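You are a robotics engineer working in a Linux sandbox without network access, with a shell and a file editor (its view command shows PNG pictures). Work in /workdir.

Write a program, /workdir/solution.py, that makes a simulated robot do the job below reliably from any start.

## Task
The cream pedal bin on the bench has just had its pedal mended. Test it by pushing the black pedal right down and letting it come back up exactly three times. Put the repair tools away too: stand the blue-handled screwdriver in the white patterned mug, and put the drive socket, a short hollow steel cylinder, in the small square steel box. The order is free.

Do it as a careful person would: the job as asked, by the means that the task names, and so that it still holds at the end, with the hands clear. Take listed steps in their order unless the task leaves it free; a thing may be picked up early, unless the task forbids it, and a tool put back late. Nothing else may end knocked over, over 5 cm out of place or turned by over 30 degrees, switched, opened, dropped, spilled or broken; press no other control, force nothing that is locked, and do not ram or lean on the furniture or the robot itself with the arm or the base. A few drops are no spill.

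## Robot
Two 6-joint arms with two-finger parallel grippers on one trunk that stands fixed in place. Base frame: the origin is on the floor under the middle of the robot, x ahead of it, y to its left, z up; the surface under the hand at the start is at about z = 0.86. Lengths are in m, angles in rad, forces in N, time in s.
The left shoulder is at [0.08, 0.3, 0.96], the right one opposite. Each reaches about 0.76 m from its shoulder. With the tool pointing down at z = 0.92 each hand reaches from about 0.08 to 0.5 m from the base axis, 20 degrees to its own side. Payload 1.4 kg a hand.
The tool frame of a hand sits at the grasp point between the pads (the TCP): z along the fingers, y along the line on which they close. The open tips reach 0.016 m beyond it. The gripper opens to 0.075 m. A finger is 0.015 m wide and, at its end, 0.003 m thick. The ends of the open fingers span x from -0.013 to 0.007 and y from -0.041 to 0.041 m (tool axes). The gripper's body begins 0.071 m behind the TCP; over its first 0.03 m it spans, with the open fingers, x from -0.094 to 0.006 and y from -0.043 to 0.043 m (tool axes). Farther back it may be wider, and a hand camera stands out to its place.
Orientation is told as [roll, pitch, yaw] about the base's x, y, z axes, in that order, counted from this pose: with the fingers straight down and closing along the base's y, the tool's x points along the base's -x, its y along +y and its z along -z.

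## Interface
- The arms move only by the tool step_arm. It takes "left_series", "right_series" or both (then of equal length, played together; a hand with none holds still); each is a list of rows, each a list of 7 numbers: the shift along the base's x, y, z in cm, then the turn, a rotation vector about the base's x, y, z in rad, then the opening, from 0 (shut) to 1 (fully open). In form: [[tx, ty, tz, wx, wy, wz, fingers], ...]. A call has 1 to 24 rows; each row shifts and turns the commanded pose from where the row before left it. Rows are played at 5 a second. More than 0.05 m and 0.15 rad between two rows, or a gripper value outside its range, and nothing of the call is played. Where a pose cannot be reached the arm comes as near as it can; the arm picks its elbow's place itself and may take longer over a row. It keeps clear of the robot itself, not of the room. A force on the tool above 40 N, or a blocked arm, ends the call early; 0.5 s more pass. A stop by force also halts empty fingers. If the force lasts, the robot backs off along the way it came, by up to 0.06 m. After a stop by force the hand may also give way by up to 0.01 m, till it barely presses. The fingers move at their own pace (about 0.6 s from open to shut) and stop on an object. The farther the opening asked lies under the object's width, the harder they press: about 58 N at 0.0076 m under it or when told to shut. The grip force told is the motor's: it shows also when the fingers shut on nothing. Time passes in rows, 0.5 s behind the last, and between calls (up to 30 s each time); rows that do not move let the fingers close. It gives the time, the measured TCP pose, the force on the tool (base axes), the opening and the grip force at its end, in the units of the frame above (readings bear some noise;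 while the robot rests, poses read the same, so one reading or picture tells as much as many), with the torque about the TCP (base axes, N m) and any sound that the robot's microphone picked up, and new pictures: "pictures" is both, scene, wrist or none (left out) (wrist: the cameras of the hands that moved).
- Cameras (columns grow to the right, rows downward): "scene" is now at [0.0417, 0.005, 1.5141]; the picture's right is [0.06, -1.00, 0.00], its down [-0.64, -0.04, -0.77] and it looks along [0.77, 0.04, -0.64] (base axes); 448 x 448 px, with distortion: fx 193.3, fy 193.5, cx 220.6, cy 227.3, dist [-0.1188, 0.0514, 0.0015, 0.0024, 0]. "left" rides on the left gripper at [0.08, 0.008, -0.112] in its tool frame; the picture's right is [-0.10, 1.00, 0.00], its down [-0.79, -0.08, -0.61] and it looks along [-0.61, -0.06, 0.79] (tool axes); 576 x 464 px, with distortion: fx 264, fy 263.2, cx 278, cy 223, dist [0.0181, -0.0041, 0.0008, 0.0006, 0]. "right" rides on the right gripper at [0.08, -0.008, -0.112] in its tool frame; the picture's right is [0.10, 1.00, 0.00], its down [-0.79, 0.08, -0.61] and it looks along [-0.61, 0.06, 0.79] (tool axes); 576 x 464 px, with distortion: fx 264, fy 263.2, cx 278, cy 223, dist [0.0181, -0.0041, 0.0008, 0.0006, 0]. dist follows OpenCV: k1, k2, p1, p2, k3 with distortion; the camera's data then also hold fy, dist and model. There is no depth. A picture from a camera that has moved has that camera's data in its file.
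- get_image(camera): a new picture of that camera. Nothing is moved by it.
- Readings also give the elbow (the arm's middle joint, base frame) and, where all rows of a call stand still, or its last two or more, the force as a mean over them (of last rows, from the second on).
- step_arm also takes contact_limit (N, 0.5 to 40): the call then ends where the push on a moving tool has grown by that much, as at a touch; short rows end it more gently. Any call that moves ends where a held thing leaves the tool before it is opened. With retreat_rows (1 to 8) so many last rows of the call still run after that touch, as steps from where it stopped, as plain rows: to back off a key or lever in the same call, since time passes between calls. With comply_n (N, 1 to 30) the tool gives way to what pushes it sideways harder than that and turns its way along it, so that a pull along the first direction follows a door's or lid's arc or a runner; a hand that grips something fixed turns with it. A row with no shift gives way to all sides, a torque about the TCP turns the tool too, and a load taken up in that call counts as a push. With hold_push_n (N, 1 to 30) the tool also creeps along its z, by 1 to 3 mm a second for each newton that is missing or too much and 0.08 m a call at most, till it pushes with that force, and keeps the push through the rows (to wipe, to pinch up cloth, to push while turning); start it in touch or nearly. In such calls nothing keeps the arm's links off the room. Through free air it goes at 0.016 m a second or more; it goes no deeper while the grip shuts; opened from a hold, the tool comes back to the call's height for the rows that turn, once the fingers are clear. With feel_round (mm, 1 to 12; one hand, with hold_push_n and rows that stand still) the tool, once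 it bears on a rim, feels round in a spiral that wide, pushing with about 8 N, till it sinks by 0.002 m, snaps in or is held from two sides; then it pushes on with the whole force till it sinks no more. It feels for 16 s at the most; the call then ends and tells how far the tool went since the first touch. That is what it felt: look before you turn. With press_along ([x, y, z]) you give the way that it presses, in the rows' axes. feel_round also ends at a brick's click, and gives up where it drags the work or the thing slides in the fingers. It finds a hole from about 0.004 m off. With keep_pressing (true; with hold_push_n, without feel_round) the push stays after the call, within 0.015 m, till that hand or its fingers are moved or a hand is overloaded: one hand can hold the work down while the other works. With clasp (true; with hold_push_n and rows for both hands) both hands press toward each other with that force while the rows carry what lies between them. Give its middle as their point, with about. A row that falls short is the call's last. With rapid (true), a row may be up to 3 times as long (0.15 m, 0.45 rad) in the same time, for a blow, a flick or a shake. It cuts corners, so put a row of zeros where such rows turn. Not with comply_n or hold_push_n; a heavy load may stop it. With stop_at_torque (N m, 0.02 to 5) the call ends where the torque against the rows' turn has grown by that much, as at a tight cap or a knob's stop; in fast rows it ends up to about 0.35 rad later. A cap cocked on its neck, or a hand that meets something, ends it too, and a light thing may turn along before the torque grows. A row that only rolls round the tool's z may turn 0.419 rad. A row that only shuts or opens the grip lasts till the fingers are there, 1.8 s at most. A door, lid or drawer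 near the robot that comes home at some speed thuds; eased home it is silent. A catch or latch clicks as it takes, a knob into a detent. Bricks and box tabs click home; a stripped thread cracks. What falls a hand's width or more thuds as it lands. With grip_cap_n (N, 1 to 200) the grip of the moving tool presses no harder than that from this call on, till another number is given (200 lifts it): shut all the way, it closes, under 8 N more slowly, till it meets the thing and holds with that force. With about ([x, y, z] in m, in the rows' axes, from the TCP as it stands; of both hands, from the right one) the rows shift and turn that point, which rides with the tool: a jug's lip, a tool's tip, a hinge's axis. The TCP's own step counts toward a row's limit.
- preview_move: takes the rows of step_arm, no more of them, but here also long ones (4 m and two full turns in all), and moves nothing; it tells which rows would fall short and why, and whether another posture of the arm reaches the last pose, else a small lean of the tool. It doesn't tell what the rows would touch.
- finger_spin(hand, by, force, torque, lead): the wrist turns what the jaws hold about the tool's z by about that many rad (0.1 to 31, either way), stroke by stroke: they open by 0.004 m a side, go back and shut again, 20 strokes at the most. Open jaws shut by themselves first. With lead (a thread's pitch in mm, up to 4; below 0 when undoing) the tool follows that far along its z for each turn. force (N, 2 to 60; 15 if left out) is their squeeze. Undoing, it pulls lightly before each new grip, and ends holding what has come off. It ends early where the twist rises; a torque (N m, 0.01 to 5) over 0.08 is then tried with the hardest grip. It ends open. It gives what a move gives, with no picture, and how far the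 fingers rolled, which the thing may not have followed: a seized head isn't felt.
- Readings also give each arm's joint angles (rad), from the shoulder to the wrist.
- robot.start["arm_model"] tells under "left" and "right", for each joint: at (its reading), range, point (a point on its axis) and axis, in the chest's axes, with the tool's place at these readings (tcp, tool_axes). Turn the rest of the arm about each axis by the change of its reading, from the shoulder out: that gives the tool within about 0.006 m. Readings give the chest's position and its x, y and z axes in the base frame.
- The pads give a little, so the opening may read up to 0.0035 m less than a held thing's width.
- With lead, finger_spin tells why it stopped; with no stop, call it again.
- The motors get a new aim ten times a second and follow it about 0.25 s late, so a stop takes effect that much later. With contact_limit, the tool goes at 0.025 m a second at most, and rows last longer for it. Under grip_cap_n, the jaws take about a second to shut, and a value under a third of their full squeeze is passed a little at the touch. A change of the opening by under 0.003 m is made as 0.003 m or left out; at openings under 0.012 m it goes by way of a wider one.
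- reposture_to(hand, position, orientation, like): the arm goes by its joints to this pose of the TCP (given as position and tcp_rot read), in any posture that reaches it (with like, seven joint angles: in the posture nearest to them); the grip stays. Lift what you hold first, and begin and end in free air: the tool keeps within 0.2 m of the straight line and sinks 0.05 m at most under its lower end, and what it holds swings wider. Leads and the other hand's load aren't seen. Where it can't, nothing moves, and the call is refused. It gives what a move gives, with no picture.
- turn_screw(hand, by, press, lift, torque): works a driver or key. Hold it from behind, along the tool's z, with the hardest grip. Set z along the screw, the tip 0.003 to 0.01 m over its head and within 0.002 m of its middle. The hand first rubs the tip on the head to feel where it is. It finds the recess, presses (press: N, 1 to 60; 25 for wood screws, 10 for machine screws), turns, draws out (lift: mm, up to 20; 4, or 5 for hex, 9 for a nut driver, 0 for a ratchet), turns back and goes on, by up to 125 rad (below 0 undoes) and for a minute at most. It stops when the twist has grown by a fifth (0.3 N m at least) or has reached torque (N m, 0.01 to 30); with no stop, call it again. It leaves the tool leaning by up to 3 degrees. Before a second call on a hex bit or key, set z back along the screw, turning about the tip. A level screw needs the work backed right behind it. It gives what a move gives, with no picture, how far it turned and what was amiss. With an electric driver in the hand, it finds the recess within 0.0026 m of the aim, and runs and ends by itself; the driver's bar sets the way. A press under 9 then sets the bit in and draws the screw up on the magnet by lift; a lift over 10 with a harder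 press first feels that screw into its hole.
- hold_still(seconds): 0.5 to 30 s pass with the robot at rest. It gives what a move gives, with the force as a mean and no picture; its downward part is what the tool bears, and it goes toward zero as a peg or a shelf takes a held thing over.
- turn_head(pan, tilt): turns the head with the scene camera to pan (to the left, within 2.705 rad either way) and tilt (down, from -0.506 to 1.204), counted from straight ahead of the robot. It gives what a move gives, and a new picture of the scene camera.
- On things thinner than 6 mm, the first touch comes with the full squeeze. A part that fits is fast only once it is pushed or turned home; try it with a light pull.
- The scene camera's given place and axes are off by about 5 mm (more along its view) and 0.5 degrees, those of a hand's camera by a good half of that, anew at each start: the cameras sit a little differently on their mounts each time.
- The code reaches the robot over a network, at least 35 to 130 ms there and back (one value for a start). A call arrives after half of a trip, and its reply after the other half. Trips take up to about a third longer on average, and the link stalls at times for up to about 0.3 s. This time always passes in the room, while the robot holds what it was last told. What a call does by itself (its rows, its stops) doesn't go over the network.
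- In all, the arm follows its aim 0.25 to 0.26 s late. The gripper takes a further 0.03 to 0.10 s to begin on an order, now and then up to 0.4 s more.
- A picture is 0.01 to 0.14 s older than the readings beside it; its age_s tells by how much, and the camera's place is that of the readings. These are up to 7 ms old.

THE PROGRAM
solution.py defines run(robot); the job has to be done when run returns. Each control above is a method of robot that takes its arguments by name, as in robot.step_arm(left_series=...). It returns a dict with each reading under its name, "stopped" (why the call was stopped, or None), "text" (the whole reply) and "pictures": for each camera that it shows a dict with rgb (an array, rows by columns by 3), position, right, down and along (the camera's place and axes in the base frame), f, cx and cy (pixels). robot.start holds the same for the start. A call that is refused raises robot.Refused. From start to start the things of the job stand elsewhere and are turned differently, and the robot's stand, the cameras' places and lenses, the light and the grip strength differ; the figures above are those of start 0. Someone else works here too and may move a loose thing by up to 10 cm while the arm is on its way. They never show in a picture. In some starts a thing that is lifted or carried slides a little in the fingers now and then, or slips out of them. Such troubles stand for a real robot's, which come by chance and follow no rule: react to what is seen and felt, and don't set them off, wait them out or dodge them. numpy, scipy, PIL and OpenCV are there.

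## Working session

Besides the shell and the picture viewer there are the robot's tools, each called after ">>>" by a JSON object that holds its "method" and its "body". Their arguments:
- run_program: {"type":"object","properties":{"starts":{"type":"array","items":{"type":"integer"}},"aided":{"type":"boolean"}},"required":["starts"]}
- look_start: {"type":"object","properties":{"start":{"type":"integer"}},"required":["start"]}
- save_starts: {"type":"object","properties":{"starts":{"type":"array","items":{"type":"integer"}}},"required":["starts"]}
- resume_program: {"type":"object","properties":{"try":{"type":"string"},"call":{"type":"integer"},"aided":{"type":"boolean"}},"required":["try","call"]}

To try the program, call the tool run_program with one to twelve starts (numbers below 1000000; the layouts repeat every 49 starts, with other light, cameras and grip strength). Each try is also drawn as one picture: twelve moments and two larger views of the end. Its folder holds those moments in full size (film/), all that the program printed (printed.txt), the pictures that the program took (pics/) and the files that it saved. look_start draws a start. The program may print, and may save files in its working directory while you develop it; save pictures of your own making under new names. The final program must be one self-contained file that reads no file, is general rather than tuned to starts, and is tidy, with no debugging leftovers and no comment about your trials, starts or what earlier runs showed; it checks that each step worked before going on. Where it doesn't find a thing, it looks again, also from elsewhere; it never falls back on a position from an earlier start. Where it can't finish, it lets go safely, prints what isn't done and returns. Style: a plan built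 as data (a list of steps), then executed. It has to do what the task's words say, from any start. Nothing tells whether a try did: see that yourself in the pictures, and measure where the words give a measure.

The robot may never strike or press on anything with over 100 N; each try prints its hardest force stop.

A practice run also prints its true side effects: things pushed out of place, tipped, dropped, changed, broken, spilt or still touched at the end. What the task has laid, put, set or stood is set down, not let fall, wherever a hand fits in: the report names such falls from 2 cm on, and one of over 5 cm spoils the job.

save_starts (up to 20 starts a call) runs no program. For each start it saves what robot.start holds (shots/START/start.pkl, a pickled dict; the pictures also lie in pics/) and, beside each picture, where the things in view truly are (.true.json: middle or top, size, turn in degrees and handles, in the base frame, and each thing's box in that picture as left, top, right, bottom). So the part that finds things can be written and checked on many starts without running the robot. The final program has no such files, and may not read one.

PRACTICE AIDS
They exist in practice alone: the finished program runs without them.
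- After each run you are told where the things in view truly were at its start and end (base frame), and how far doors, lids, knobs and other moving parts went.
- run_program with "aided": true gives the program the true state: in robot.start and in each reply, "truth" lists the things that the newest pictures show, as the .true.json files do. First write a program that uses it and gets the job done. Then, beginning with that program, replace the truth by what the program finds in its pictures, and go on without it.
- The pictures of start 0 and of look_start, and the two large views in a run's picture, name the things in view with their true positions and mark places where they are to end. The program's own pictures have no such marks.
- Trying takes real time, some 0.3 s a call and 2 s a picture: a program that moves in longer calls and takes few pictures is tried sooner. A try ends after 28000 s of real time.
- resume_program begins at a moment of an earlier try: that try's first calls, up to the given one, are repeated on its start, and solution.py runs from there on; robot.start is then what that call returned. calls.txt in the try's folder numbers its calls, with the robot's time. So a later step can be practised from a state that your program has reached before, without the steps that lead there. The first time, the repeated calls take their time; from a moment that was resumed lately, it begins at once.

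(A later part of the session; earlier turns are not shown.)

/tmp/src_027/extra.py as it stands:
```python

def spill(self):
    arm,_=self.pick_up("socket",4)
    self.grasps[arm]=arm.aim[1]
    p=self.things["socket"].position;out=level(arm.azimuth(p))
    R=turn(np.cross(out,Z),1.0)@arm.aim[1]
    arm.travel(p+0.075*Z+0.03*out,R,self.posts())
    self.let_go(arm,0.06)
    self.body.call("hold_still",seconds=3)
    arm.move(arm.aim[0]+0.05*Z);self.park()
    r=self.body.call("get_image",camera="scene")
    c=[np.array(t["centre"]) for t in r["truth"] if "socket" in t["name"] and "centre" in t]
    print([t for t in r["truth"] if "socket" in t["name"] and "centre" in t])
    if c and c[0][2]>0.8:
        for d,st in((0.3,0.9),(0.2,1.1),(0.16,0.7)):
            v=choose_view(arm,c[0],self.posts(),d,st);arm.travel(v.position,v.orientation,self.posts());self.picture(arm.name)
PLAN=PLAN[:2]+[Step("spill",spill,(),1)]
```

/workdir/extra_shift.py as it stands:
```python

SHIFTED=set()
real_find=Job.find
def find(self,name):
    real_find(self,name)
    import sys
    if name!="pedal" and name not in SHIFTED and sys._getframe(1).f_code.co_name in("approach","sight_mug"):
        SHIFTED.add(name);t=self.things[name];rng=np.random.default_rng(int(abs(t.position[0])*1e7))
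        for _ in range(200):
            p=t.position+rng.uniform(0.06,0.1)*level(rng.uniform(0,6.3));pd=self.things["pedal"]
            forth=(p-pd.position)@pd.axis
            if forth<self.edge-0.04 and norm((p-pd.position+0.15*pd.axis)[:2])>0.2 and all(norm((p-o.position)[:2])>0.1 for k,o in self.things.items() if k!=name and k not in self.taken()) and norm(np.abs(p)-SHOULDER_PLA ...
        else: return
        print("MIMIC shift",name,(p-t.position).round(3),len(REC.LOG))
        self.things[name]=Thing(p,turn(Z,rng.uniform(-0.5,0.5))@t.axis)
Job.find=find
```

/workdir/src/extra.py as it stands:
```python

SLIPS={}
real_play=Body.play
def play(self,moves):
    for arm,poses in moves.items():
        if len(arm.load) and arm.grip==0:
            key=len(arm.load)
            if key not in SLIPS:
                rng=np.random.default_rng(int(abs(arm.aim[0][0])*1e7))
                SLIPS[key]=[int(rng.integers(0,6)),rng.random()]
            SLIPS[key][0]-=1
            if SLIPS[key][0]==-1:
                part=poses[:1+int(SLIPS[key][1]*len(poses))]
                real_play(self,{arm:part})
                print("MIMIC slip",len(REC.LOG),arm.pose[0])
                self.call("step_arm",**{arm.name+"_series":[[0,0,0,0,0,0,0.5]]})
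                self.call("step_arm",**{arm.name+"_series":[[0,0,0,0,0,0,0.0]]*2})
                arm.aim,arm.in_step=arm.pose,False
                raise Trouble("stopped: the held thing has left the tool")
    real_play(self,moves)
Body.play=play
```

```bash
cd /workdir && python build.py dev
```

```text
1418 lines
```

>>> {"method": "run_program", "body": {"starts": [1155,1137,1180,1193,1210,1222]}}

```text
start 1155: the program ran to its end; ended at 220 s after 153 calls; force stops 0; side effects: none; picture: runs/045_start1155/film.png
truly, at the start (base frame, m): pedal middle [0.635, -0.05, 0.899], turned to -0.0 degrees (shut 0.0, open 6.0); 70 mm blue screwdriver middle [0.469, 0.124, 0.873], turned -178.0 degrees; 19 mm drive socket middle [0.62, -0.149, 0.875], turned -35.0 degrees; steel back box top [0.536, -0.268, 0.863], turned 165.0 degrees; steel back box middle [0.536, -0.268, 0.872], turned 165.0 degrees; patterned mug middle [0.514, 0.262, 0.913], turned 169.0 degrees; stud finder middle [0.46, 0.57, 0.874], turned -80.0 degrees; voltage pen middle [0.696, -0.388, 0.87], turned 85.0 degrees
truly, at the end (base frame, m): pedal middle [0.635, -0.05, 0.899], turned to -0.0 degrees (shut 0.0, open 6.0); 70 mm blue screwdriver middle [0.544, 0.253, 0.942], turned 149.0 degrees; 19 mm drive socket middle [0.524, -0.273, 0.879], turned -44.0 degrees; steel back box top [0.536, -0.268, 0.863], turned 165.0 degrees; stud finder middle [0.46, 0.57, 0.874], turned -80.0 degrees; extractor nozzle middle [0.401, 0.877, 0.889], turned 1.0 degrees; patterned mug middle [0.514, 0.262, 0.913], turned 169.0 degrees
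truly, parts that move: pedal turns from 0 (shut) to 6 (open) degrees: -0 at the start, -0 to 6.5 on the way, -0 at the end; pedal bin lid turns from 0 (shut) to 94 (open) degrees: -0 at the start, -0 to 32.7 on the way, -0 at the end; voltage pen switch turns from 0 (shut) to 40 (open) degrees: -0 at the start, -0 to -0 on the way, -0 at the end; stud finder switch turns from 0 (shut) to 40 (open) degrees: -0 at the start, -0 to -0 on the way, -0 at the end
MIMIC slip 24 [ 0.516  -0.274   0.9238]
put the socket in the box: stopped: the held thing has left the tool
MIMIC slip 105 [0.4016 0.1472 0.8946]
stand the screwdriver in the mug: stopped: the held thing has left the tool
All done.

start 1137: the program ran to its end; ended at 301 s after 214 calls; force stops 0; side effects: none; picture: runs/045_start1137/film.png
truly, at the start (base frame, m): pedal middle [0.6, -0.001, 0.899], turned to -0.0 degrees (shut 0.0, open 6.0); 70 mm blue screwdriver middle [0.55, 0.13, 0.873], turned 61.0 degrees; 19 mm drive socket middle [0.545, -0.041, 0.875], turned -116.0 degrees; steel back box top [0.595, -0.248, 0.863], turned -179.0 degrees; patterned mug middle [0.539, 0.313, 0.913], turned -128.0 degrees; steel back box middle [0.595, -0.248, 0.872], turned -179.0 degrees; voltage pen middle [0.661, -0.339, 0.87], turned 85.0 degrees; stud finder middle [0.51, 0.57, 0.874], turned -80.0 degrees
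truly, at the end (base frame, m): pedal middle [0.6, -0.001, 0.899], turned to -0.0 degrees (shut 0.0, open 6.0); 70 mm blue screwdriver middle [0.562, 0.325, 0.942], turned 175.0 degrees; 19 mm drive socket middle [0.599, -0.25, 0.876], turned -83.0 degrees; steel back box top [0.597, -0.248, 0.863], turned -179.0 degrees; stud finder middle [0.51, 0.57, 0.874], turned -80.0 degrees; extractor nozzle middle [0.451, 0.877, 0.889], turned 1.0 degrees; patterned mug middle [0.538, 0.313, 0.913], turned -128.0 degrees
truly, parts that move: pedal turns from 0 (shut) to 6 (open) degrees: -0 at the start, -0 to 6.5 on the way, -0 at the end; pedal bin lid turns from 0 (shut) to 94 (open) degrees: -0 at the start, -0 to 18.6 on the way, -0 at the end; stud finder switch turns from 0 (shut) to 40 (open) degrees: -0 at the start, -0 to -0 on the way, -0 at the end; voltage pen switch turns from 0 (shut) to 40 (open) degrees: -0 at the start, -0 to -0 on the way, -0 at the end; laser stand crank turns from 0 (shut) to 1080 (open) degrees: -0 at the start, -0 to -0 on the way, -0 at the end; laser switch turns from 0 (shut) to 40 (open) degrees: -0 at the start, -0 to -0 on the way, -0 at the end; laser head slides from 0 (shut) to 60 (open) mm: -0 at the start, -0 to -0 on the way, -0 at the end
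MIMIC slip 22 [ 0.5503 -0.0741  0.921 ]
put the socket in the box: stopped: the held thing has left the tool
MIMIC slip 142 [0.5307 0.3762 1.0728]
stand the screwdriver in the mug: stopped: the held thing has left the tool
All done.

start 1180: the program ran to its end; ended at 265 s after 200 calls; force stops 0; side effects: none; picture: runs/045_start1180/film.png
truly, at the start (base frame, m): pedal middle [0.6, -0.068, 0.899], turned to -0.0 degrees (shut 0.0, open 6.0); 70 mm blue screwdriver middle [0.449, 0.048, 0.873], turned -66.0 degrees; site mug top [0.753, 0.189, 0.866], turned 162.0 degrees; 19 mm drive socket middle [0.524, -0.113, 0.875], turned 37.0 degrees; steel back box middle [0.535, -0.407, 0.872], turned -102.0 degrees; stud finder switch middle [0.508, 0.52, 0.893], turned to -0.0 degrees (shut 0.0, open 40.0); stud finder middle [0.51, 0.52, 0.874], turned -80.0 degrees; voltage pen middle [0.661, -0.406, 0.87], turned 85.0 degrees; voltage pen switch middle [0.656, -0.459, 0.884], turned to -0.0 degrees (shut 0.0, open 40.0); patterned mug middle [0.735, 0.195, 0.913], turned 162.0 degrees; pedal bin middle [0.75, -0.068, 1.032], turned -90.0 degrees
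truly, at the end (base frame, m): pedal middle [0.6, -0.068, 0.899], turned to -0.0 degrees (shut 0.0, open 6.0); 70 mm blue screwdriver middle [0.765, 0.186, 0.943], turned 173.0 degrees; site mug top [0.753, 0.189, 0.866], turned 162.0 degrees; 19 mm drive socket middle [0.532, -0.407, 0.879], turned 12.0 degrees; steel back box top [0.535, -0.407, 0.863], turned -102.0 degrees; stud finder switch middle [0.508, 0.52, 0.893], turned to -0.0 degrees (shut 0.0, open 40.0); stud finder middle [0.51, 0.52, 0.874], turned -80.0 degrees; steel back box middle [0.535, -0.407, 0.872], turned -102.0 degrees
truly, parts that move: pedal turns from 0 (shut) to 6 (open) degrees: -0 at the start, -0 to 6.5 on the way, -0 at the end; stud finder switch turns from 0 (shut) to 40 (open) degrees: -0 at the start, -0 to -0 on the way, -0 at the end; voltage pen switch turns from 0 (shut) to 40 (open) degrees: -0 at the start, -0 to -0 on the way, -0 at the end; pedal bin lid turns from 0 (shut) to 94 (open) degrees: -0 at the start, -0 to 17.8 on the way, -0 at the end; wall screw slides from 0 (shut) to 20 (open) mm: 0 at the start, 0 to 0 on the way, 0 at the end
MIMIC slip 29 [ 0.5313 -0.4108  0.888 ]
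put the socket in the box: stopped: the held thing has left the tool
MIMIC slip 146 [0.4655 0.2036 0.9012]
stand the screwdriver in the mug: stopped: the held thing has left the tool
All done.

start 1193: the program ran to its end; ended at 202 s after 151 calls; force stops 0; side effects: none; picture: runs/045_start1193/film.png
truly, at the start (base frame, m): pedal middle [0.644, 0.15, 0.899], turned to -0.0 degrees (shut 0.0, open 6.0); 70 mm blue screwdriver middle [0.519, 0.317, 0.873], turned 169.0 degrees; site mug top [0.77, 0.364, 0.866], turned 61.0 degrees; 19 mm drive socket middle [0.567, 0.029, 0.875], turned 86.0 degrees; steel back box top [0.571, -0.13, 0.863], turned -30.0 degrees; steel back box middle [0.571, -0.13, 0.872], turned -30.0 degrees; voltage pen middle [0.705, -0.188, 0.87], turned 85.0 degrees; patterned mug middle [0.779, 0.38, 0.913], turned 61.0 degrees; pedal bin middle [0.794, 0.15, 1.032], turned -90.0 degrees
truly, at the end (base frame, m): pedal middle [0.644, 0.15, 0.899], turned to -0.0 degrees (shut 0.0, open 6.0); 70 mm blue screwdriver middle [0.757, 0.365, 0.943], turned 23.0 degrees; site mug top [0.77, 0.364, 0.866], turned 61.0 degrees; 19 mm drive socket middle [0.552, -0.131, 0.879], turned 93.0 degrees; steel back box top [0.571, -0.131, 0.863], turned -30.0 degrees; stud finder middle [0.41, 0.77, 0.874], turned -80.0 degrees
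truly, parts that move: pedal turns from 0 (shut) to 6 (open) degrees: -0 at the start, -0 to 6.5 on the way, -0 at the end; pedal bin lid turns from 0 (shut) to 94 (open) degrees: -0 at the start, -0 to 26.3 on the way, -0 at the end; voltage pen switch turns from 0 (shut) to 40 (open) degrees: -0 at the start, -0 to -0 on the way, -0 at the end; wall screw slides from 0 (shut) to 20 (open) mm: 0 at the start, 0 to 0 on the way, 0 at the end
MIMIC slip 27 [ 0.565 -0.131  0.91 ]
put the socket in the box: stopped: the held thing has left the tool
MIMIC slip 103 [0.3541 0.2999 0.8948]
stand the screwdriver in the mug: stopped: the held thing has left the tool
All done.

start 1210: the program ran to its end; ended at 240 s after 179 calls; force stops 0; side effects: none; picture: runs/045_start1210/film.png
truly, at the start (base frame, m): pedal middle [0.527, -0.05, 0.899], turned to -0.0 degrees (shut 0.0, open 6.0); 70 mm blue screwdriver middle [0.457, 0.072, 0.873], turned -90.0 degrees; site mug top [0.584, 0.306, 0.866], turned 66.0 degrees; 19 mm drive socket middle [0.425, -0.127, 0.875], turned 61.0 degrees; steel back box top [0.487, -0.249, 0.863], turned 92.0 degrees; steel back box middle [0.487, -0.249, 0.872], turned 92.0 degrees; patterned mug middle [0.591, 0.323, 0.913], turned 66.0 degrees; voltage pen middle [0.588, -0.388, 0.87], turned 85.0 degrees; stud finder middle [0.51, 0.57, 0.874], turned -80.0 degrees; pedal bin middle [0.677, -0.05, 1.032], turned -90.0 degrees
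truly, at the end (base frame, m): pedal middle [0.527, -0.05, 0.899], turned to -0.0 degrees (shut 0.0, open 6.0); 70 mm blue screwdriver middle [0.592, 0.292, 0.943], turned 139.0 degrees; 19 mm drive socket middle [0.48, -0.258, 0.879], turned 27.0 degrees; steel back box top [0.483, -0.248, 0.863], turned 91.0 degrees; stud finder middle [0.51, 0.57, 0.874], turned -80.0 degrees; extractor nozzle middle [0.451, 0.877, 0.889], turned 1.0 degrees; voltage pen middle [0.588, -0.388, 0.87], turned 85.0 degrees; steel back box middle [0.483, -0.248, 0.872], turned 91.0 degrees
truly, parts that move: pedal turns from 0 (shut) to 6 (open) degrees: -0 at the start, -0 to 6.5 on the way, -0 at the end; pedal bin lid turns from 0 (shut) to 94 (open) degrees: -0 at the start, -0 to 24.4 on the way, -0 at the end; stud finder switch turns from 0 (shut) to 40 (open) degrees: -0 at the start, -0 to -0 on the way, -0 at the end; voltage pen switch turns from 0 (shut) to 40 (open) degrees: -0 at the start, -0 to -0 on the way, -0 at the end; wall screw slides from 0 (shut) to 20 (open) mm: 0 at the start, 0 to 0 on the way, 0 at the end
MIMIC slip 25 [ 0.483  -0.2555  0.9287]
put the socket in the box: stopped: the held thing has left the tool
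MIMIC slip 106 [0.5612 0.3192 1.1453]
stand the screwdriver in the mug: stopped: the held thing has left the tool
All done.

start 1222: the program ran to its end; ended at 173 s after 123 calls; force stops 0; side effects: none; picture: runs/045_start1222/film.png
truly, at the start (base frame, m): pedal middle [0.55, 0.092, 0.899], turned to -0.0 degrees (shut 0.0, open 6.0); 70 mm blue screwdriver middle [0.45, 0.291, 0.873], turned -77.0 degrees; site mug top [0.539, 0.449, 0.866], turned 9.0 degrees; 19 mm drive socket middle [0.501, 0.07, 0.875], turned 53.0 degrees; steel back box top [0.463, -0.194, 0.863], turned 93.0 degrees; steel back box middle [0.463, -0.194, 0.872], turned 93.0 degrees; patterned mug middle [0.557, 0.452, 0.913], turned 9.0 degrees; voltage pen middle [0.611, -0.246, 0.87], turned 85.0 degrees; pedal bin middle [0.7, 0.092, 1.032], turned -90.0 degrees
truly, at the end (base frame, m): pedal middle [0.55, 0.092, 0.899], turned to -0.0 degrees (shut 0.0, open 6.0); 70 mm blue screwdriver middle [0.551, 0.454, 0.942], turned -165.0 degrees; 19 mm drive socket middle [0.443, -0.189, 0.879], turned 63.0 degrees; steel back box top [0.463, -0.194, 0.863], turned 93.0 degrees; stud finder switch middle [0.458, 0.57, 0.893], turned to -0.0 degrees (shut 0.0, open 40.0); stud finder middle [0.46, 0.57, 0.874], turned -80.0 degrees; patterned mug middle [0.557, 0.452, 0.913], turned 9.0 degrees; extractor nozzle middle [0.401, 0.877, 0.889], turned 1.0 degrees; laser stand crank middle [0.528, 0.87, 1.023], turned to -0.0 degrees (shut 0.0, open 1080.0)
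truly, parts that move: pedal turns from 0 (shut) to 6 (open) degrees: -0 at the start, -0 to 6.5 on the way, -0 at the end; laser stand crank turns from 0 (shut) to 1080 (open) degrees: -0 at the start, -0 to -0 on the way, -0 at the end; pedal bin lid turns from 0 (shut) to 94 (open) degrees: -0 at the start, -0 to 27.6 on the way, -0 at the end; voltage pen switch turns from 0 (shut) to 40 (open) degrees: -0 at the start, -0 to -0 on the way, -0 at the end; stud finder switch turns from 0 (shut) to 40 (open) degrees: -0 at the start, -0 to -0 on the way, -0 at the end; wall screw slides from 0 (shut) to 20 (open) mm: 0 at the start, 0 to 0 on the way, 0 at the end; laser head slides from 0 (shut) to 60 (open) mm: -0 at the start, -0 to -0 on the way, -0 at the end
MIMIC slip 26 [ 0.4655 -0.1953  0.9147]
put the socket in the box: stopped: the held thing has left the tool
MIMIC slip 110 [0.539  0.4565 1.1309]
stand the screwdriver in the mug: stopped: the held thing has left the tool
All done.
```

```bash
cd /workdir && cp extra_shift.py src/extra.py && python build.py dev
```

```text
1413 lines
```

>>> {"method": "run_program", "body": {"starts": [1008,1229,1241,1246,1250,1257,1264,1270]}}

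```text
start 1008: the program ran to its end; ended at 215 s after 157 calls; force stops 0; side effects: none; picture: runs/046_start1008/film.png
truly, at the start (base frame, m): pedal middle [0.635, -0.05, 0.899], turned to -0.0 degrees (shut 0.0, open 6.0); 70 mm blue screwdriver middle [0.469, 0.124, 0.873], turned -178.0 degrees; 19 mm drive socket middle [0.62, -0.149, 0.875], turned -35.0 degrees; steel back box top [0.536, -0.268, 0.863], turned 165.0 degrees; steel back box middle [0.536, -0.268, 0.872], turned 165.0 degrees; patterned mug middle [0.514, 0.262, 0.913], turned 169.0 degrees; stud finder middle [0.46, 0.57, 0.874], turned -80.0 degrees; voltage pen middle [0.696, -0.388, 0.87], turned 85.0 degrees
truly, at the end (base frame, m): pedal middle [0.635, -0.05, 0.899], turned to -0.0 degrees (shut 0.0, open 6.0); 70 mm blue screwdriver middle [0.54, 0.248, 0.943], turned 103.0 degrees; 19 mm drive socket middle [0.538, -0.267, 0.879], turned -43.0 degrees; steel back box top [0.538, -0.268, 0.863], turned 166.0 degrees; stud finder middle [0.46, 0.57, 0.874], turned -80.0 degrees; extractor nozzle middle [0.401, 0.877, 0.889], turned 1.0 degrees; patterned mug middle [0.514, 0.262, 0.913], turned 169.0 degrees
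truly, parts that move: pedal turns from 0 (shut) to 6 (open) degrees: -0 at the start, -0 to 6.5 on the way, -0 at the end; pedal bin lid turns from 0 (shut) to 94 (open) degrees: -0 at the start, -0 to 29.1 on the way, -0 at the end; voltage pen switch turns from 0 (shut) to 40 (open) degrees: -0 at the start, -0 to -0 on the way, -0 at the end; stud finder switch turns from 0 (shut) to 40 (open) degrees: -0 at the start, -0 to -0 on the way, -0 at the end; wall screw slides from 0 (shut) to 20 (open) mm: 0 at the start, 0 to 0 on the way, 0 at the end
MIMIC shift socket [-0.069  0.043  0.   ] 5
MIMIC shift box [ 0.065 -0.013  0.   ] 25
MIMIC shift screwdriver [-0.065  0.028  0.   ] 93
MIMIC shift mug [-0.097  0.018  0.   ] 137
All done.

start 1229: the program ran to its end; ended at 227 s after 166 calls; force stops 0; side effects: none; picture: runs/046_start1229/film.png
truly, at the start (base frame, m): pedal middle [0.6, -0.068, 0.899], turned to -0.0 degrees (shut 0.0, open 6.0); 70 mm blue screwdriver middle [0.449, 0.048, 0.873], turned -66.0 degrees; site mug top [0.753, 0.189, 0.866], turned 162.0 degrees; 19 mm drive socket middle [0.524, -0.113, 0.875], turned 37.0 degrees; steel back box middle [0.535, -0.407, 0.872], turned -102.0 degrees; stud finder switch middle [0.508, 0.52, 0.893], turned to -0.0 degrees (shut 0.0, open 40.0); stud finder middle [0.51, 0.52, 0.874], turned -80.0 degrees; voltage pen middle [0.661, -0.406, 0.87], turned 85.0 degrees; voltage pen switch middle [0.656, -0.459, 0.884], turned to -0.0 degrees (shut 0.0, open 40.0); patterned mug middle [0.735, 0.195, 0.913], turned 162.0 degrees; pedal bin middle [0.75, -0.068, 1.032], turned -90.0 degrees
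truly, at the end (base frame, m): pedal middle [0.6, -0.068, 0.899], turned to -0.0 degrees (shut 0.0, open 6.0); 70 mm blue screwdriver middle [0.74, 0.19, 0.942], turned -11.0 degrees; site mug top [0.753, 0.189, 0.866], turned 162.0 degrees; 19 mm drive socket middle [0.543, -0.409, 0.879], turned 10.0 degrees; steel back box top [0.535, -0.407, 0.863], turned -101.0 degrees; stud finder middle [0.51, 0.52, 0.874], turned -80.0 degrees; extractor nozzle middle [0.451, 0.827, 0.889], turned 1.0 degrees; steel back box middle [0.535, -0.407, 0.872], turned -101.0 degrees
truly, parts that move: pedal turns from 0 (shut) to 6 (open) degrees: -0 at the start, -0 to 6.5 on the way, -0 at the end; stud finder switch turns from 0 (shut) to 40 (open) degrees: -0 at the start, -0 to -0 on the way, -0 at the end; voltage pen switch turns from 0 (shut) to 40 (open) degrees: -0 at the start, -0 to -0 on the way, -0 at the end; pedal bin lid turns from 0 (shut) to 94 (open) degrees: -0 at the start, -0 to 26.8 on the way, -0 at the end; wall screw slides from 0 (shut) to 20 (open) mm: 0 at the start, 0 to 0 on the way, 0 at the end
MIMIC shift socket [ 0.027 -0.075  0.   ] 5
MIMIC shift box [ 0.074 -0.008  0.   ] 24
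MIMIC shift screwdriver [ 0.033 -0.078  0.   ] 92
MIMIC shift mug [-0.058 -0.053  0.   ] 139
All done.

start 1241: the program ran to its end; ended at 192 s after 154 calls; force stops 0; side effects: none; picture: runs/046_start1241/film.png
truly, at the start (base frame, m): pedal middle [0.642, -0.05, 0.899], turned to -0.0 degrees (shut 0.0, open 6.0); 70 mm blue screwdriver middle [0.551, 0.205, 0.873], turned 128.0 degrees; 19 mm drive socket middle [0.524, -0.268, 0.875], turned -51.0 degrees; steel back box top [0.536, -0.192, 0.863], turned 98.0 degrees; steel back box middle [0.536, -0.192, 0.872], turned 98.0 degrees; voltage pen middle [0.703, -0.388, 0.87], turned 85.0 degrees; stud finder middle [0.61, 0.57, 0.874], turned -80.0 degrees; patterned mug middle [0.732, 0.192, 0.913], turned 27.0 degrees
truly, at the end (base frame, m): pedal middle [0.642, -0.05, 0.899], turned to -0.0 degrees (shut 0.0, open 6.0); 70 mm blue screwdriver middle [0.703, 0.188, 0.943], turned -5.0 degrees; 19 mm drive socket middle [0.532, -0.196, 0.879], turned -61.0 degrees; steel back box top [0.536, -0.192, 0.863], turned 98.0 degrees; stud finder middle [0.61, 0.57, 0.874], turned -80.0 degrees
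truly, parts that move: pedal turns from 0 (shut) to 6 (open) degrees: -0 at the start, -0 to 6.5 on the way, -0 at the end; pedal bin lid turns from 0 (shut) to 94 (open) degrees: -0 at the start, -0 to 18 on the way, -0 at the end; voltage pen switch turns from 0 (shut) to 40 (open) degrees: -0 at the start, -0 to -0 on the way, -0 at the end; stud finder switch turns from 0 (shut) to 40 (open) degrees: -0 at the start, -0 to -0 on the way, -0 at the end; wall screw slides from 0 (shut) to 20 (open) mm: 0 at the start, 0 to 0 on the way, 0 at the end
MIMIC shift socket [ 0.059 -0.066  0.   ] 5
MIMIC shift box [ 0.054 -0.032  0.   ] 26
MIMIC shift screwdriver [-0.038  0.058  0.   ] 93
MIMIC shift mug [-0.003  0.072  0.   ] 131
All done.

start 1246: the program ran to its end; ended at 193 s after 142 calls; force stops 0; side effects: none; picture: runs/046_start1246/film.png
truly, at the start (base frame, m): pedal middle [0.609, 0.05, 0.899], turned to -0.0 degrees (shut 0.0, open 6.0); 70 mm blue screwdriver middle [0.453, 0.251, 0.873], turned 48.0 degrees; site mug top [0.763, 0.344, 0.866], turned -159.0 degrees; 19 mm drive socket middle [0.549, -0.184, 0.875], turned 104.0 degrees; steel back box top [0.49, -0.285, 0.863], turned -169.0 degrees; steel back box middle [0.49, -0.285, 0.872], turned -169.0 degrees; voltage pen middle [0.67, -0.288, 0.87], turned 85.0 degrees; patterned mug middle [0.746, 0.337, 0.913], turned -159.0 degrees; pedal bin middle [0.759, 0.05, 1.032], turned -90.0 degrees
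truly, at the end (base frame, m): pedal middle [0.609, 0.05, 0.899], turned to -0.0 degrees (shut 0.0, open 6.0); 70 mm blue screwdriver middle [0.751, 0.348, 0.942], turned -20.0 degrees; 19 mm drive socket middle [0.486, -0.285, 0.879], turned 53.0 degrees; steel back box top [0.49, -0.285, 0.863], turned -169.0 degrees; stud finder switch middle [0.408, 0.67, 0.893], turned to -0.0 degrees (shut 0.0, open 40.0); stud finder middle [0.41, 0.67, 0.874], turned -80.0 degrees; steel back box middle [0.49, -0.285, 0.872], turned -169.0 degrees
truly, parts that move: pedal turns from 0 (shut) to 6 (open) degrees: -0 at the start, -0 to 6.5 on the way, -0 at the end; stud finder switch turns from 0 (shut) to 40 (open) degrees: -0 at the start, -0 to -0 on the way, -0 at the end; pedal bin lid turns from 0 (shut) to 94 (open) degrees: -0 at the start, -0 to 28.2 on the way, -0 at the end; voltage pen switch turns from 0 (shut) to 40 (open) degrees: -0 at the start, -0 to -0 on the way, -0 at the end; wall screw slides from 0 (shut) to 20 (open) mm: 0 at the start, 0 to 0 on the way, 0 at the end
MIMIC shift socket [-0.026  0.085  0.   ] 5
MIMIC shift box [ 0.025 -0.068  0.   ] 24
MIMIC shift screwdriver [-0.01   0.063  0.   ] 93
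MIMIC shift mug [-0.085 -0.046  0.   ] 111
All done.

start 1250: the program ran to its end; ended at 177 s after 136 calls; force stops 0; side effects: none; picture: runs/046_start1250/film.png
truly, at the start (base frame, m): pedal middle [0.663, -0.05, 0.899], turned to -0.0 degrees (shut 0.0, open 6.0); 70 mm blue screwdriver middle [0.453, 0.272, 0.873], turned -58.0 degrees; site mug top [0.671, 0.342, 0.866], turned 10.0 degrees; 19 mm drive socket middle [0.581, -0.072, 0.875], turned 3.0 degrees; steel back box top [0.691, -0.237, 0.863], turned 1.0 degrees; steel back box middle [0.691, -0.237, 0.872], turned 1.0 degrees; voltage pen middle [0.724, -0.388, 0.87], turned 85.0 degrees; stud finder middle [0.51, 0.57, 0.874], turned -80.0 degrees; voltage pen switch middle [0.719, -0.441, 0.884], turned to -0.0 degrees (shut 0.0, open 40.0); patterned mug middle [0.689, 0.345, 0.913], turned 10.0 degrees
truly, at the end (base frame, m): pedal middle [0.663, -0.05, 0.899], turned to -0.0 degrees (shut 0.0, open 6.0); 70 mm blue screwdriver middle [0.658, 0.343, 0.942], turned 5.0 degrees; site mug top [0.671, 0.342, 0.866], turned 10.0 degrees; 19 mm drive socket middle [0.706, -0.234, 0.879], turned -7.0 degrees; steel back box top [0.691, -0.237, 0.863], turned 1.0 degrees; stud finder middle [0.51, 0.57, 0.874], turned -80.0 degrees; extractor nozzle middle [0.451, 0.877, 0.889], turned 1.0 degrees
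truly, parts that move: pedal turns from 0 (shut) to 6 (open) degrees: -0 at the start, -0 to 6.5 on the way, -0 at the end; voltage pen switch turns from 0 (shut) to 40 (open) degrees: -0 at the start, -0 to -0 on the way, -0 at the end; pedal bin lid turns from 0 (shut) to 94 (open) degrees: -0 at the start, -0 to 18.4 on the way, -0 at the end; stud finder switch turns from 0 (shut) to 40 (open) degrees: -0 at the start, -0 to -0 on the way, -0 at the end; wall screw slides from 0 (shut) to 20 (open) mm: 0 at the start, 0 to 0 on the way, 0 at the end
MIMIC shift socket [-0.058 -0.028  0.   ] 5
MIMIC shift box [ 0.039 -0.071  0.   ] 27
MIMIC shift screwdriver [0.094 0.014 0.   ] 93
MIMIC shift mug [0.061 0.01  0.   ] 113
All done.

start 1257: the program ran to its end; ended at 177 s after 135 calls; force stops 0; side effects: none; picture: runs/046_start1257/film.png
truly, at the start (base frame, m): pedal middle [0.6, 0.004, 0.899], turned to -0.0 degrees (shut 0.0, open 6.0); 70 mm blue screwdriver middle [0.433, 0.204, 0.873], turned -94.0 degrees; 19 mm drive socket middle [0.412, 0.006, 0.875], turned 36.0 degrees; steel back box top [0.488, -0.201, 0.863], turned -8.0 degrees; steel back box middle [0.488, -0.201, 0.872], turned -8.0 degrees; patterned mug middle [0.535, 0.294, 0.913], turned 96.0 degrees; voltage pen middle [0.661, -0.334, 0.87], turned 85.0 degrees; stud finder middle [0.51, 0.57, 0.874], turned -80.0 degrees
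truly, at the end (base frame, m): pedal middle [0.6, 0.004, 0.899], turned to -0.0 degrees (shut 0.0, open 6.0); 70 mm blue screwdriver middle [0.524, 0.275, 0.942], turned 11.0 degrees; 19 mm drive socket middle [0.487, -0.205, 0.879], turned 19.0 degrees; steel back box top [0.488, -0.201, 0.863], turned -8.0 degrees; stud finder middle [0.51, 0.57, 0.874], turned -80.0 degrees; extractor nozzle middle [0.451, 0.877, 0.889], turned 1.0 degrees; patterned mug middle [0.535, 0.293, 0.913], turned 96.0 degrees
truly, parts that move: pedal turns from 0 (shut) to 6 (open) degrees: -0 at the start, -0 to 6.5 on the way, -0 at the end; pedal bin lid turns from 0 (shut) to 94 (open) degrees: -0 at the start, -0 to 13.1 on the way, -0 at the end; stud finder switch turns from 0 (shut) to 40 (open) degrees: -0 at the start, -0 to -0 on the way, -0 at the end; voltage pen switch turns from 0 (shut) to 40 (open) degrees: -0 at the start, -0 to -0 on the way, -0 at the end
MIMIC shift socket [ 0.067 -0.02   0.   ] 5
MIMIC shift box [0.047 0.069 0.   ] 24
MIMIC shift screwdriver [ 0.047 -0.062  0.   ] 96
MIMIC shift mug [ 0.007 -0.098  0.   ] 114
All done.

start 1264: the program ran to its end; ended at 179 s after 142 calls; force stops 0; side effects: none; picture: runs/046_start1264/film.png
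truly, at the start (base frame, m): pedal middle [0.668, 0.05, 0.899], turned to -0.0 degrees (shut 0.0, open 6.0); 70 mm blue screwdriver middle [0.535, 0.207, 0.873], turned 59.0 degrees; site mug top [0.676, 0.275, 0.866], turned 79.0 degrees; 19 mm drive socket middle [0.527, 0.047, 0.875], turned -149.0 degrees; steel back box top [0.521, -0.26, 0.863], turned -87.0 degrees; steel back box middle [0.521, -0.26, 0.872], turned -87.0 degrees; patterned mug middle [0.679, 0.293, 0.913], turned 79.0 degrees; voltage pen middle [0.729, -0.288, 0.87], turned 85.0 degrees
truly, at the end (base frame, m): pedal middle [0.668, 0.05, 0.899], turned to -0.0 degrees (shut 0.0, open 6.0); 70 mm blue screwdriver middle [0.685, 0.266, 0.943], turned 147.0 degrees; site mug top [0.676, 0.275, 0.866], turned 79.0 degrees; 19 mm drive socket middle [0.524, -0.256, 0.879], turned 162.0 degrees; steel back box top [0.527, -0.259, 0.863], turned -87.0 degrees; stud finder middle [0.61, 0.67, 0.874], turned -80.0 degrees
truly, parts that move: pedal turns from 0 (shut) to 6 (open) degrees: -0 at the start, -0 to 6.5 on the way, -0 at the end; pedal bin lid turns from 0 (shut) to 94 (open) degrees: -0 at the start, -0 to 26.1 on the way, -0 at the end; stud finder switch turns from 0 (shut) to 40 (open) degrees: -0 at the start, -0 to -0 on the way, -0 at the end; voltage pen switch turns from 0 (shut) to 40 (open) degrees: -0 at the start, -0 to -0 on the way, -0 at the end
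MIMIC shift socket [-0.003 -0.088  0.   ] 4
MIMIC shift box [ 0.047 -0.042  0.   ] 25
MIMIC shift screwdriver [0.066 0.035 0.   ] 95
MIMIC shift mug [-0.065  0.001  0.   ] 117
All done.

start 1270: the program ran to its end; ended at 168 s after 136 calls; force stops 0; side effects: none; picture: runs/046_start1270/film.png
truly, at the start (base frame, m): pedal middle [0.62, 0.05, 0.899], turned to -0.0 degrees (shut 0.0, open 6.0); 70 mm blue screwdriver middle [0.476, 0.224, 0.873], turned 64.0 degrees; site mug top [0.735, 0.28, 0.866], turned 137.0 degrees; 19 mm drive socket middle [0.484, -0.097, 0.875], turned -92.0 degrees; steel back box top [0.585, -0.306, 0.863], turned -12.0 degrees; steel back box middle [0.585, -0.306, 0.872], turned -12.0 degrees; voltage pen middle [0.681, -0.288, 0.87], turned 85.0 degrees; patterned mug middle [0.721, 0.293, 0.913], turned 137.0 degrees
truly, at the end (base frame, m): pedal middle [0.62, 0.05, 0.899], turned to -0.0 degrees (shut 0.0, open 6.0); 70 mm blue screwdriver middle [0.741, 0.28, 0.951], turned -134.0 degrees; site mug top [0.735, 0.28, 0.866], turned 137.0 degrees; 19 mm drive socket middle [0.589, -0.307, 0.879], turned -92.0 degrees; steel back box top [0.587, -0.306, 0.863], turned -11.0 degrees; stud finder middle [0.41, 0.67, 0.874], turned -80.0 degrees
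truly, parts that move: pedal turns from 0 (shut) to 6 (open) degrees: -0 at the start, -0 to 6.5 on the way, -0 at the end; voltage pen switch turns from 0 (shut) to 40 (open) degrees: -0 at the start, -0 to -0 on the way, -0 at the end; pedal bin lid turns from 0 (shut) to 94 (open) degrees: -0 at the start, -0 to 28.2 on the way, -0 at the end; wall screw slides from 0 (shut) to 20 (open) mm: 0 at the start, 0 to 0 on the way, 0 at the end
MIMIC shift socket [ 0.    -0.074  0.   ] 5
MIMIC shift box [-0.07  -0.071  0.   ] 25
MIMIC shift screwdriver [ 0.066 -0.046  0.   ] 96
MIMIC shift mug [-0.031  0.058  0.   ] 115
All done.
```

```bash
cd /workdir; ls; ls src keep; wc -l src/*.py; cat build.py
```

```text
__pycache__
bench0.pkl
build.py
cam.py
dev.py
dump.py
dump2.py
es.py
extra
extra_shift.py
extra_slip.py
extra_topple.py
gmask.pkl
gt.py
keep
kin.py
map0.pkl
mkmap.py
mkmap2.py
pics
pn.py
rec.py
reg.py
runs
sheet.py
shots
sm.py
solution.py
src
start0
sub.py
tl.py
tr.py
viz
vz.py
keep:
bias.py
bl.py
boxes.pkl
bx.py
bx2.py
c.py
dist.py
dist2.py
dist3.py
ed.py
ed2.py
ed3.py
ed4.py
es.py
ew.py
extra_spill.py
feas.py
feas2.py
g.py
i.py
ih.py
ih2.py
ih3.py
j.py
lag.py
ly.py
mount.py
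mt.py
mv.py
mw.py
osc.py
osc2.py
osc3.py
p.py
pv.py
q1.py
q2.py
q3.py
q4.py
rt.py
solution_035.py
solution_037.py
src_035
src_037
src_043
t.py
t36.py
t37.py
v.py
z.py
z2.py

src:
__pycache__
core.py
extra.py
job.py
plan.py
vision.py
  345 src/core.py
   16 src/extra.py
  498 src/job.py
  218 src/plan.py
  313 src/vision.py
 1390 total
"""python build.py [dev]: join src/ into solution.py"""
import sys,re
dev='dev' in sys.argv
out=''
for n in ['core','plan','vision','job']:
    s=open(f'/workdir/src/{n}.py').read()
    s=re.sub(r'^from \w+ import \*  # dev\n','',s)
    out+=s+'\n'
if not dev: out=''.join(l for l in out.splitlines(True) if not l.rstrip().endswith('# dev'))
out=out.rstrip()+'\n'
if dev:
    out+='''

import pickle
class Rec:
    def __init__(s,robot):
        s._r=robot;s.start=robot.start;s.Refused=robot.Refused;s.LOG=[]
    def __getattr__(s,n):
        f=getattr(s._r,n)
        def g(**k):
            r=f(**k);s.LOG.append(dict(control=n,args=k,reply=r,tag=None));return r
        return g
def plain(x):
    if isinstance(x,Arm): return x.name
    if isinstance(x,Shape): return next((k for v in SHAPES.values() for k,y in enumerate(v) if y is x),0)
    if isinstance(x,(tuple,list)): return [plain(v) for v in x]
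    return x
real_run=run
def run(robot):
    global REC
    REC=Rec(robot)
    try: real_run(REC)
    finally:
        pickle.dump((REC.start,REC.LOG),open('log.pkl','wb'));pickle.dump(plain(NOTES),open('notes.pkl','wb'))
'''
    import os
    if os.path.exists('/workdir/src/extra.py'): out+=open('/workdir/src/extra.py').read()
open('/workdir/solution.py','w').write(out)
compile(out,'solution.py','exec');print(len(out.splitlines()),'lines')
```

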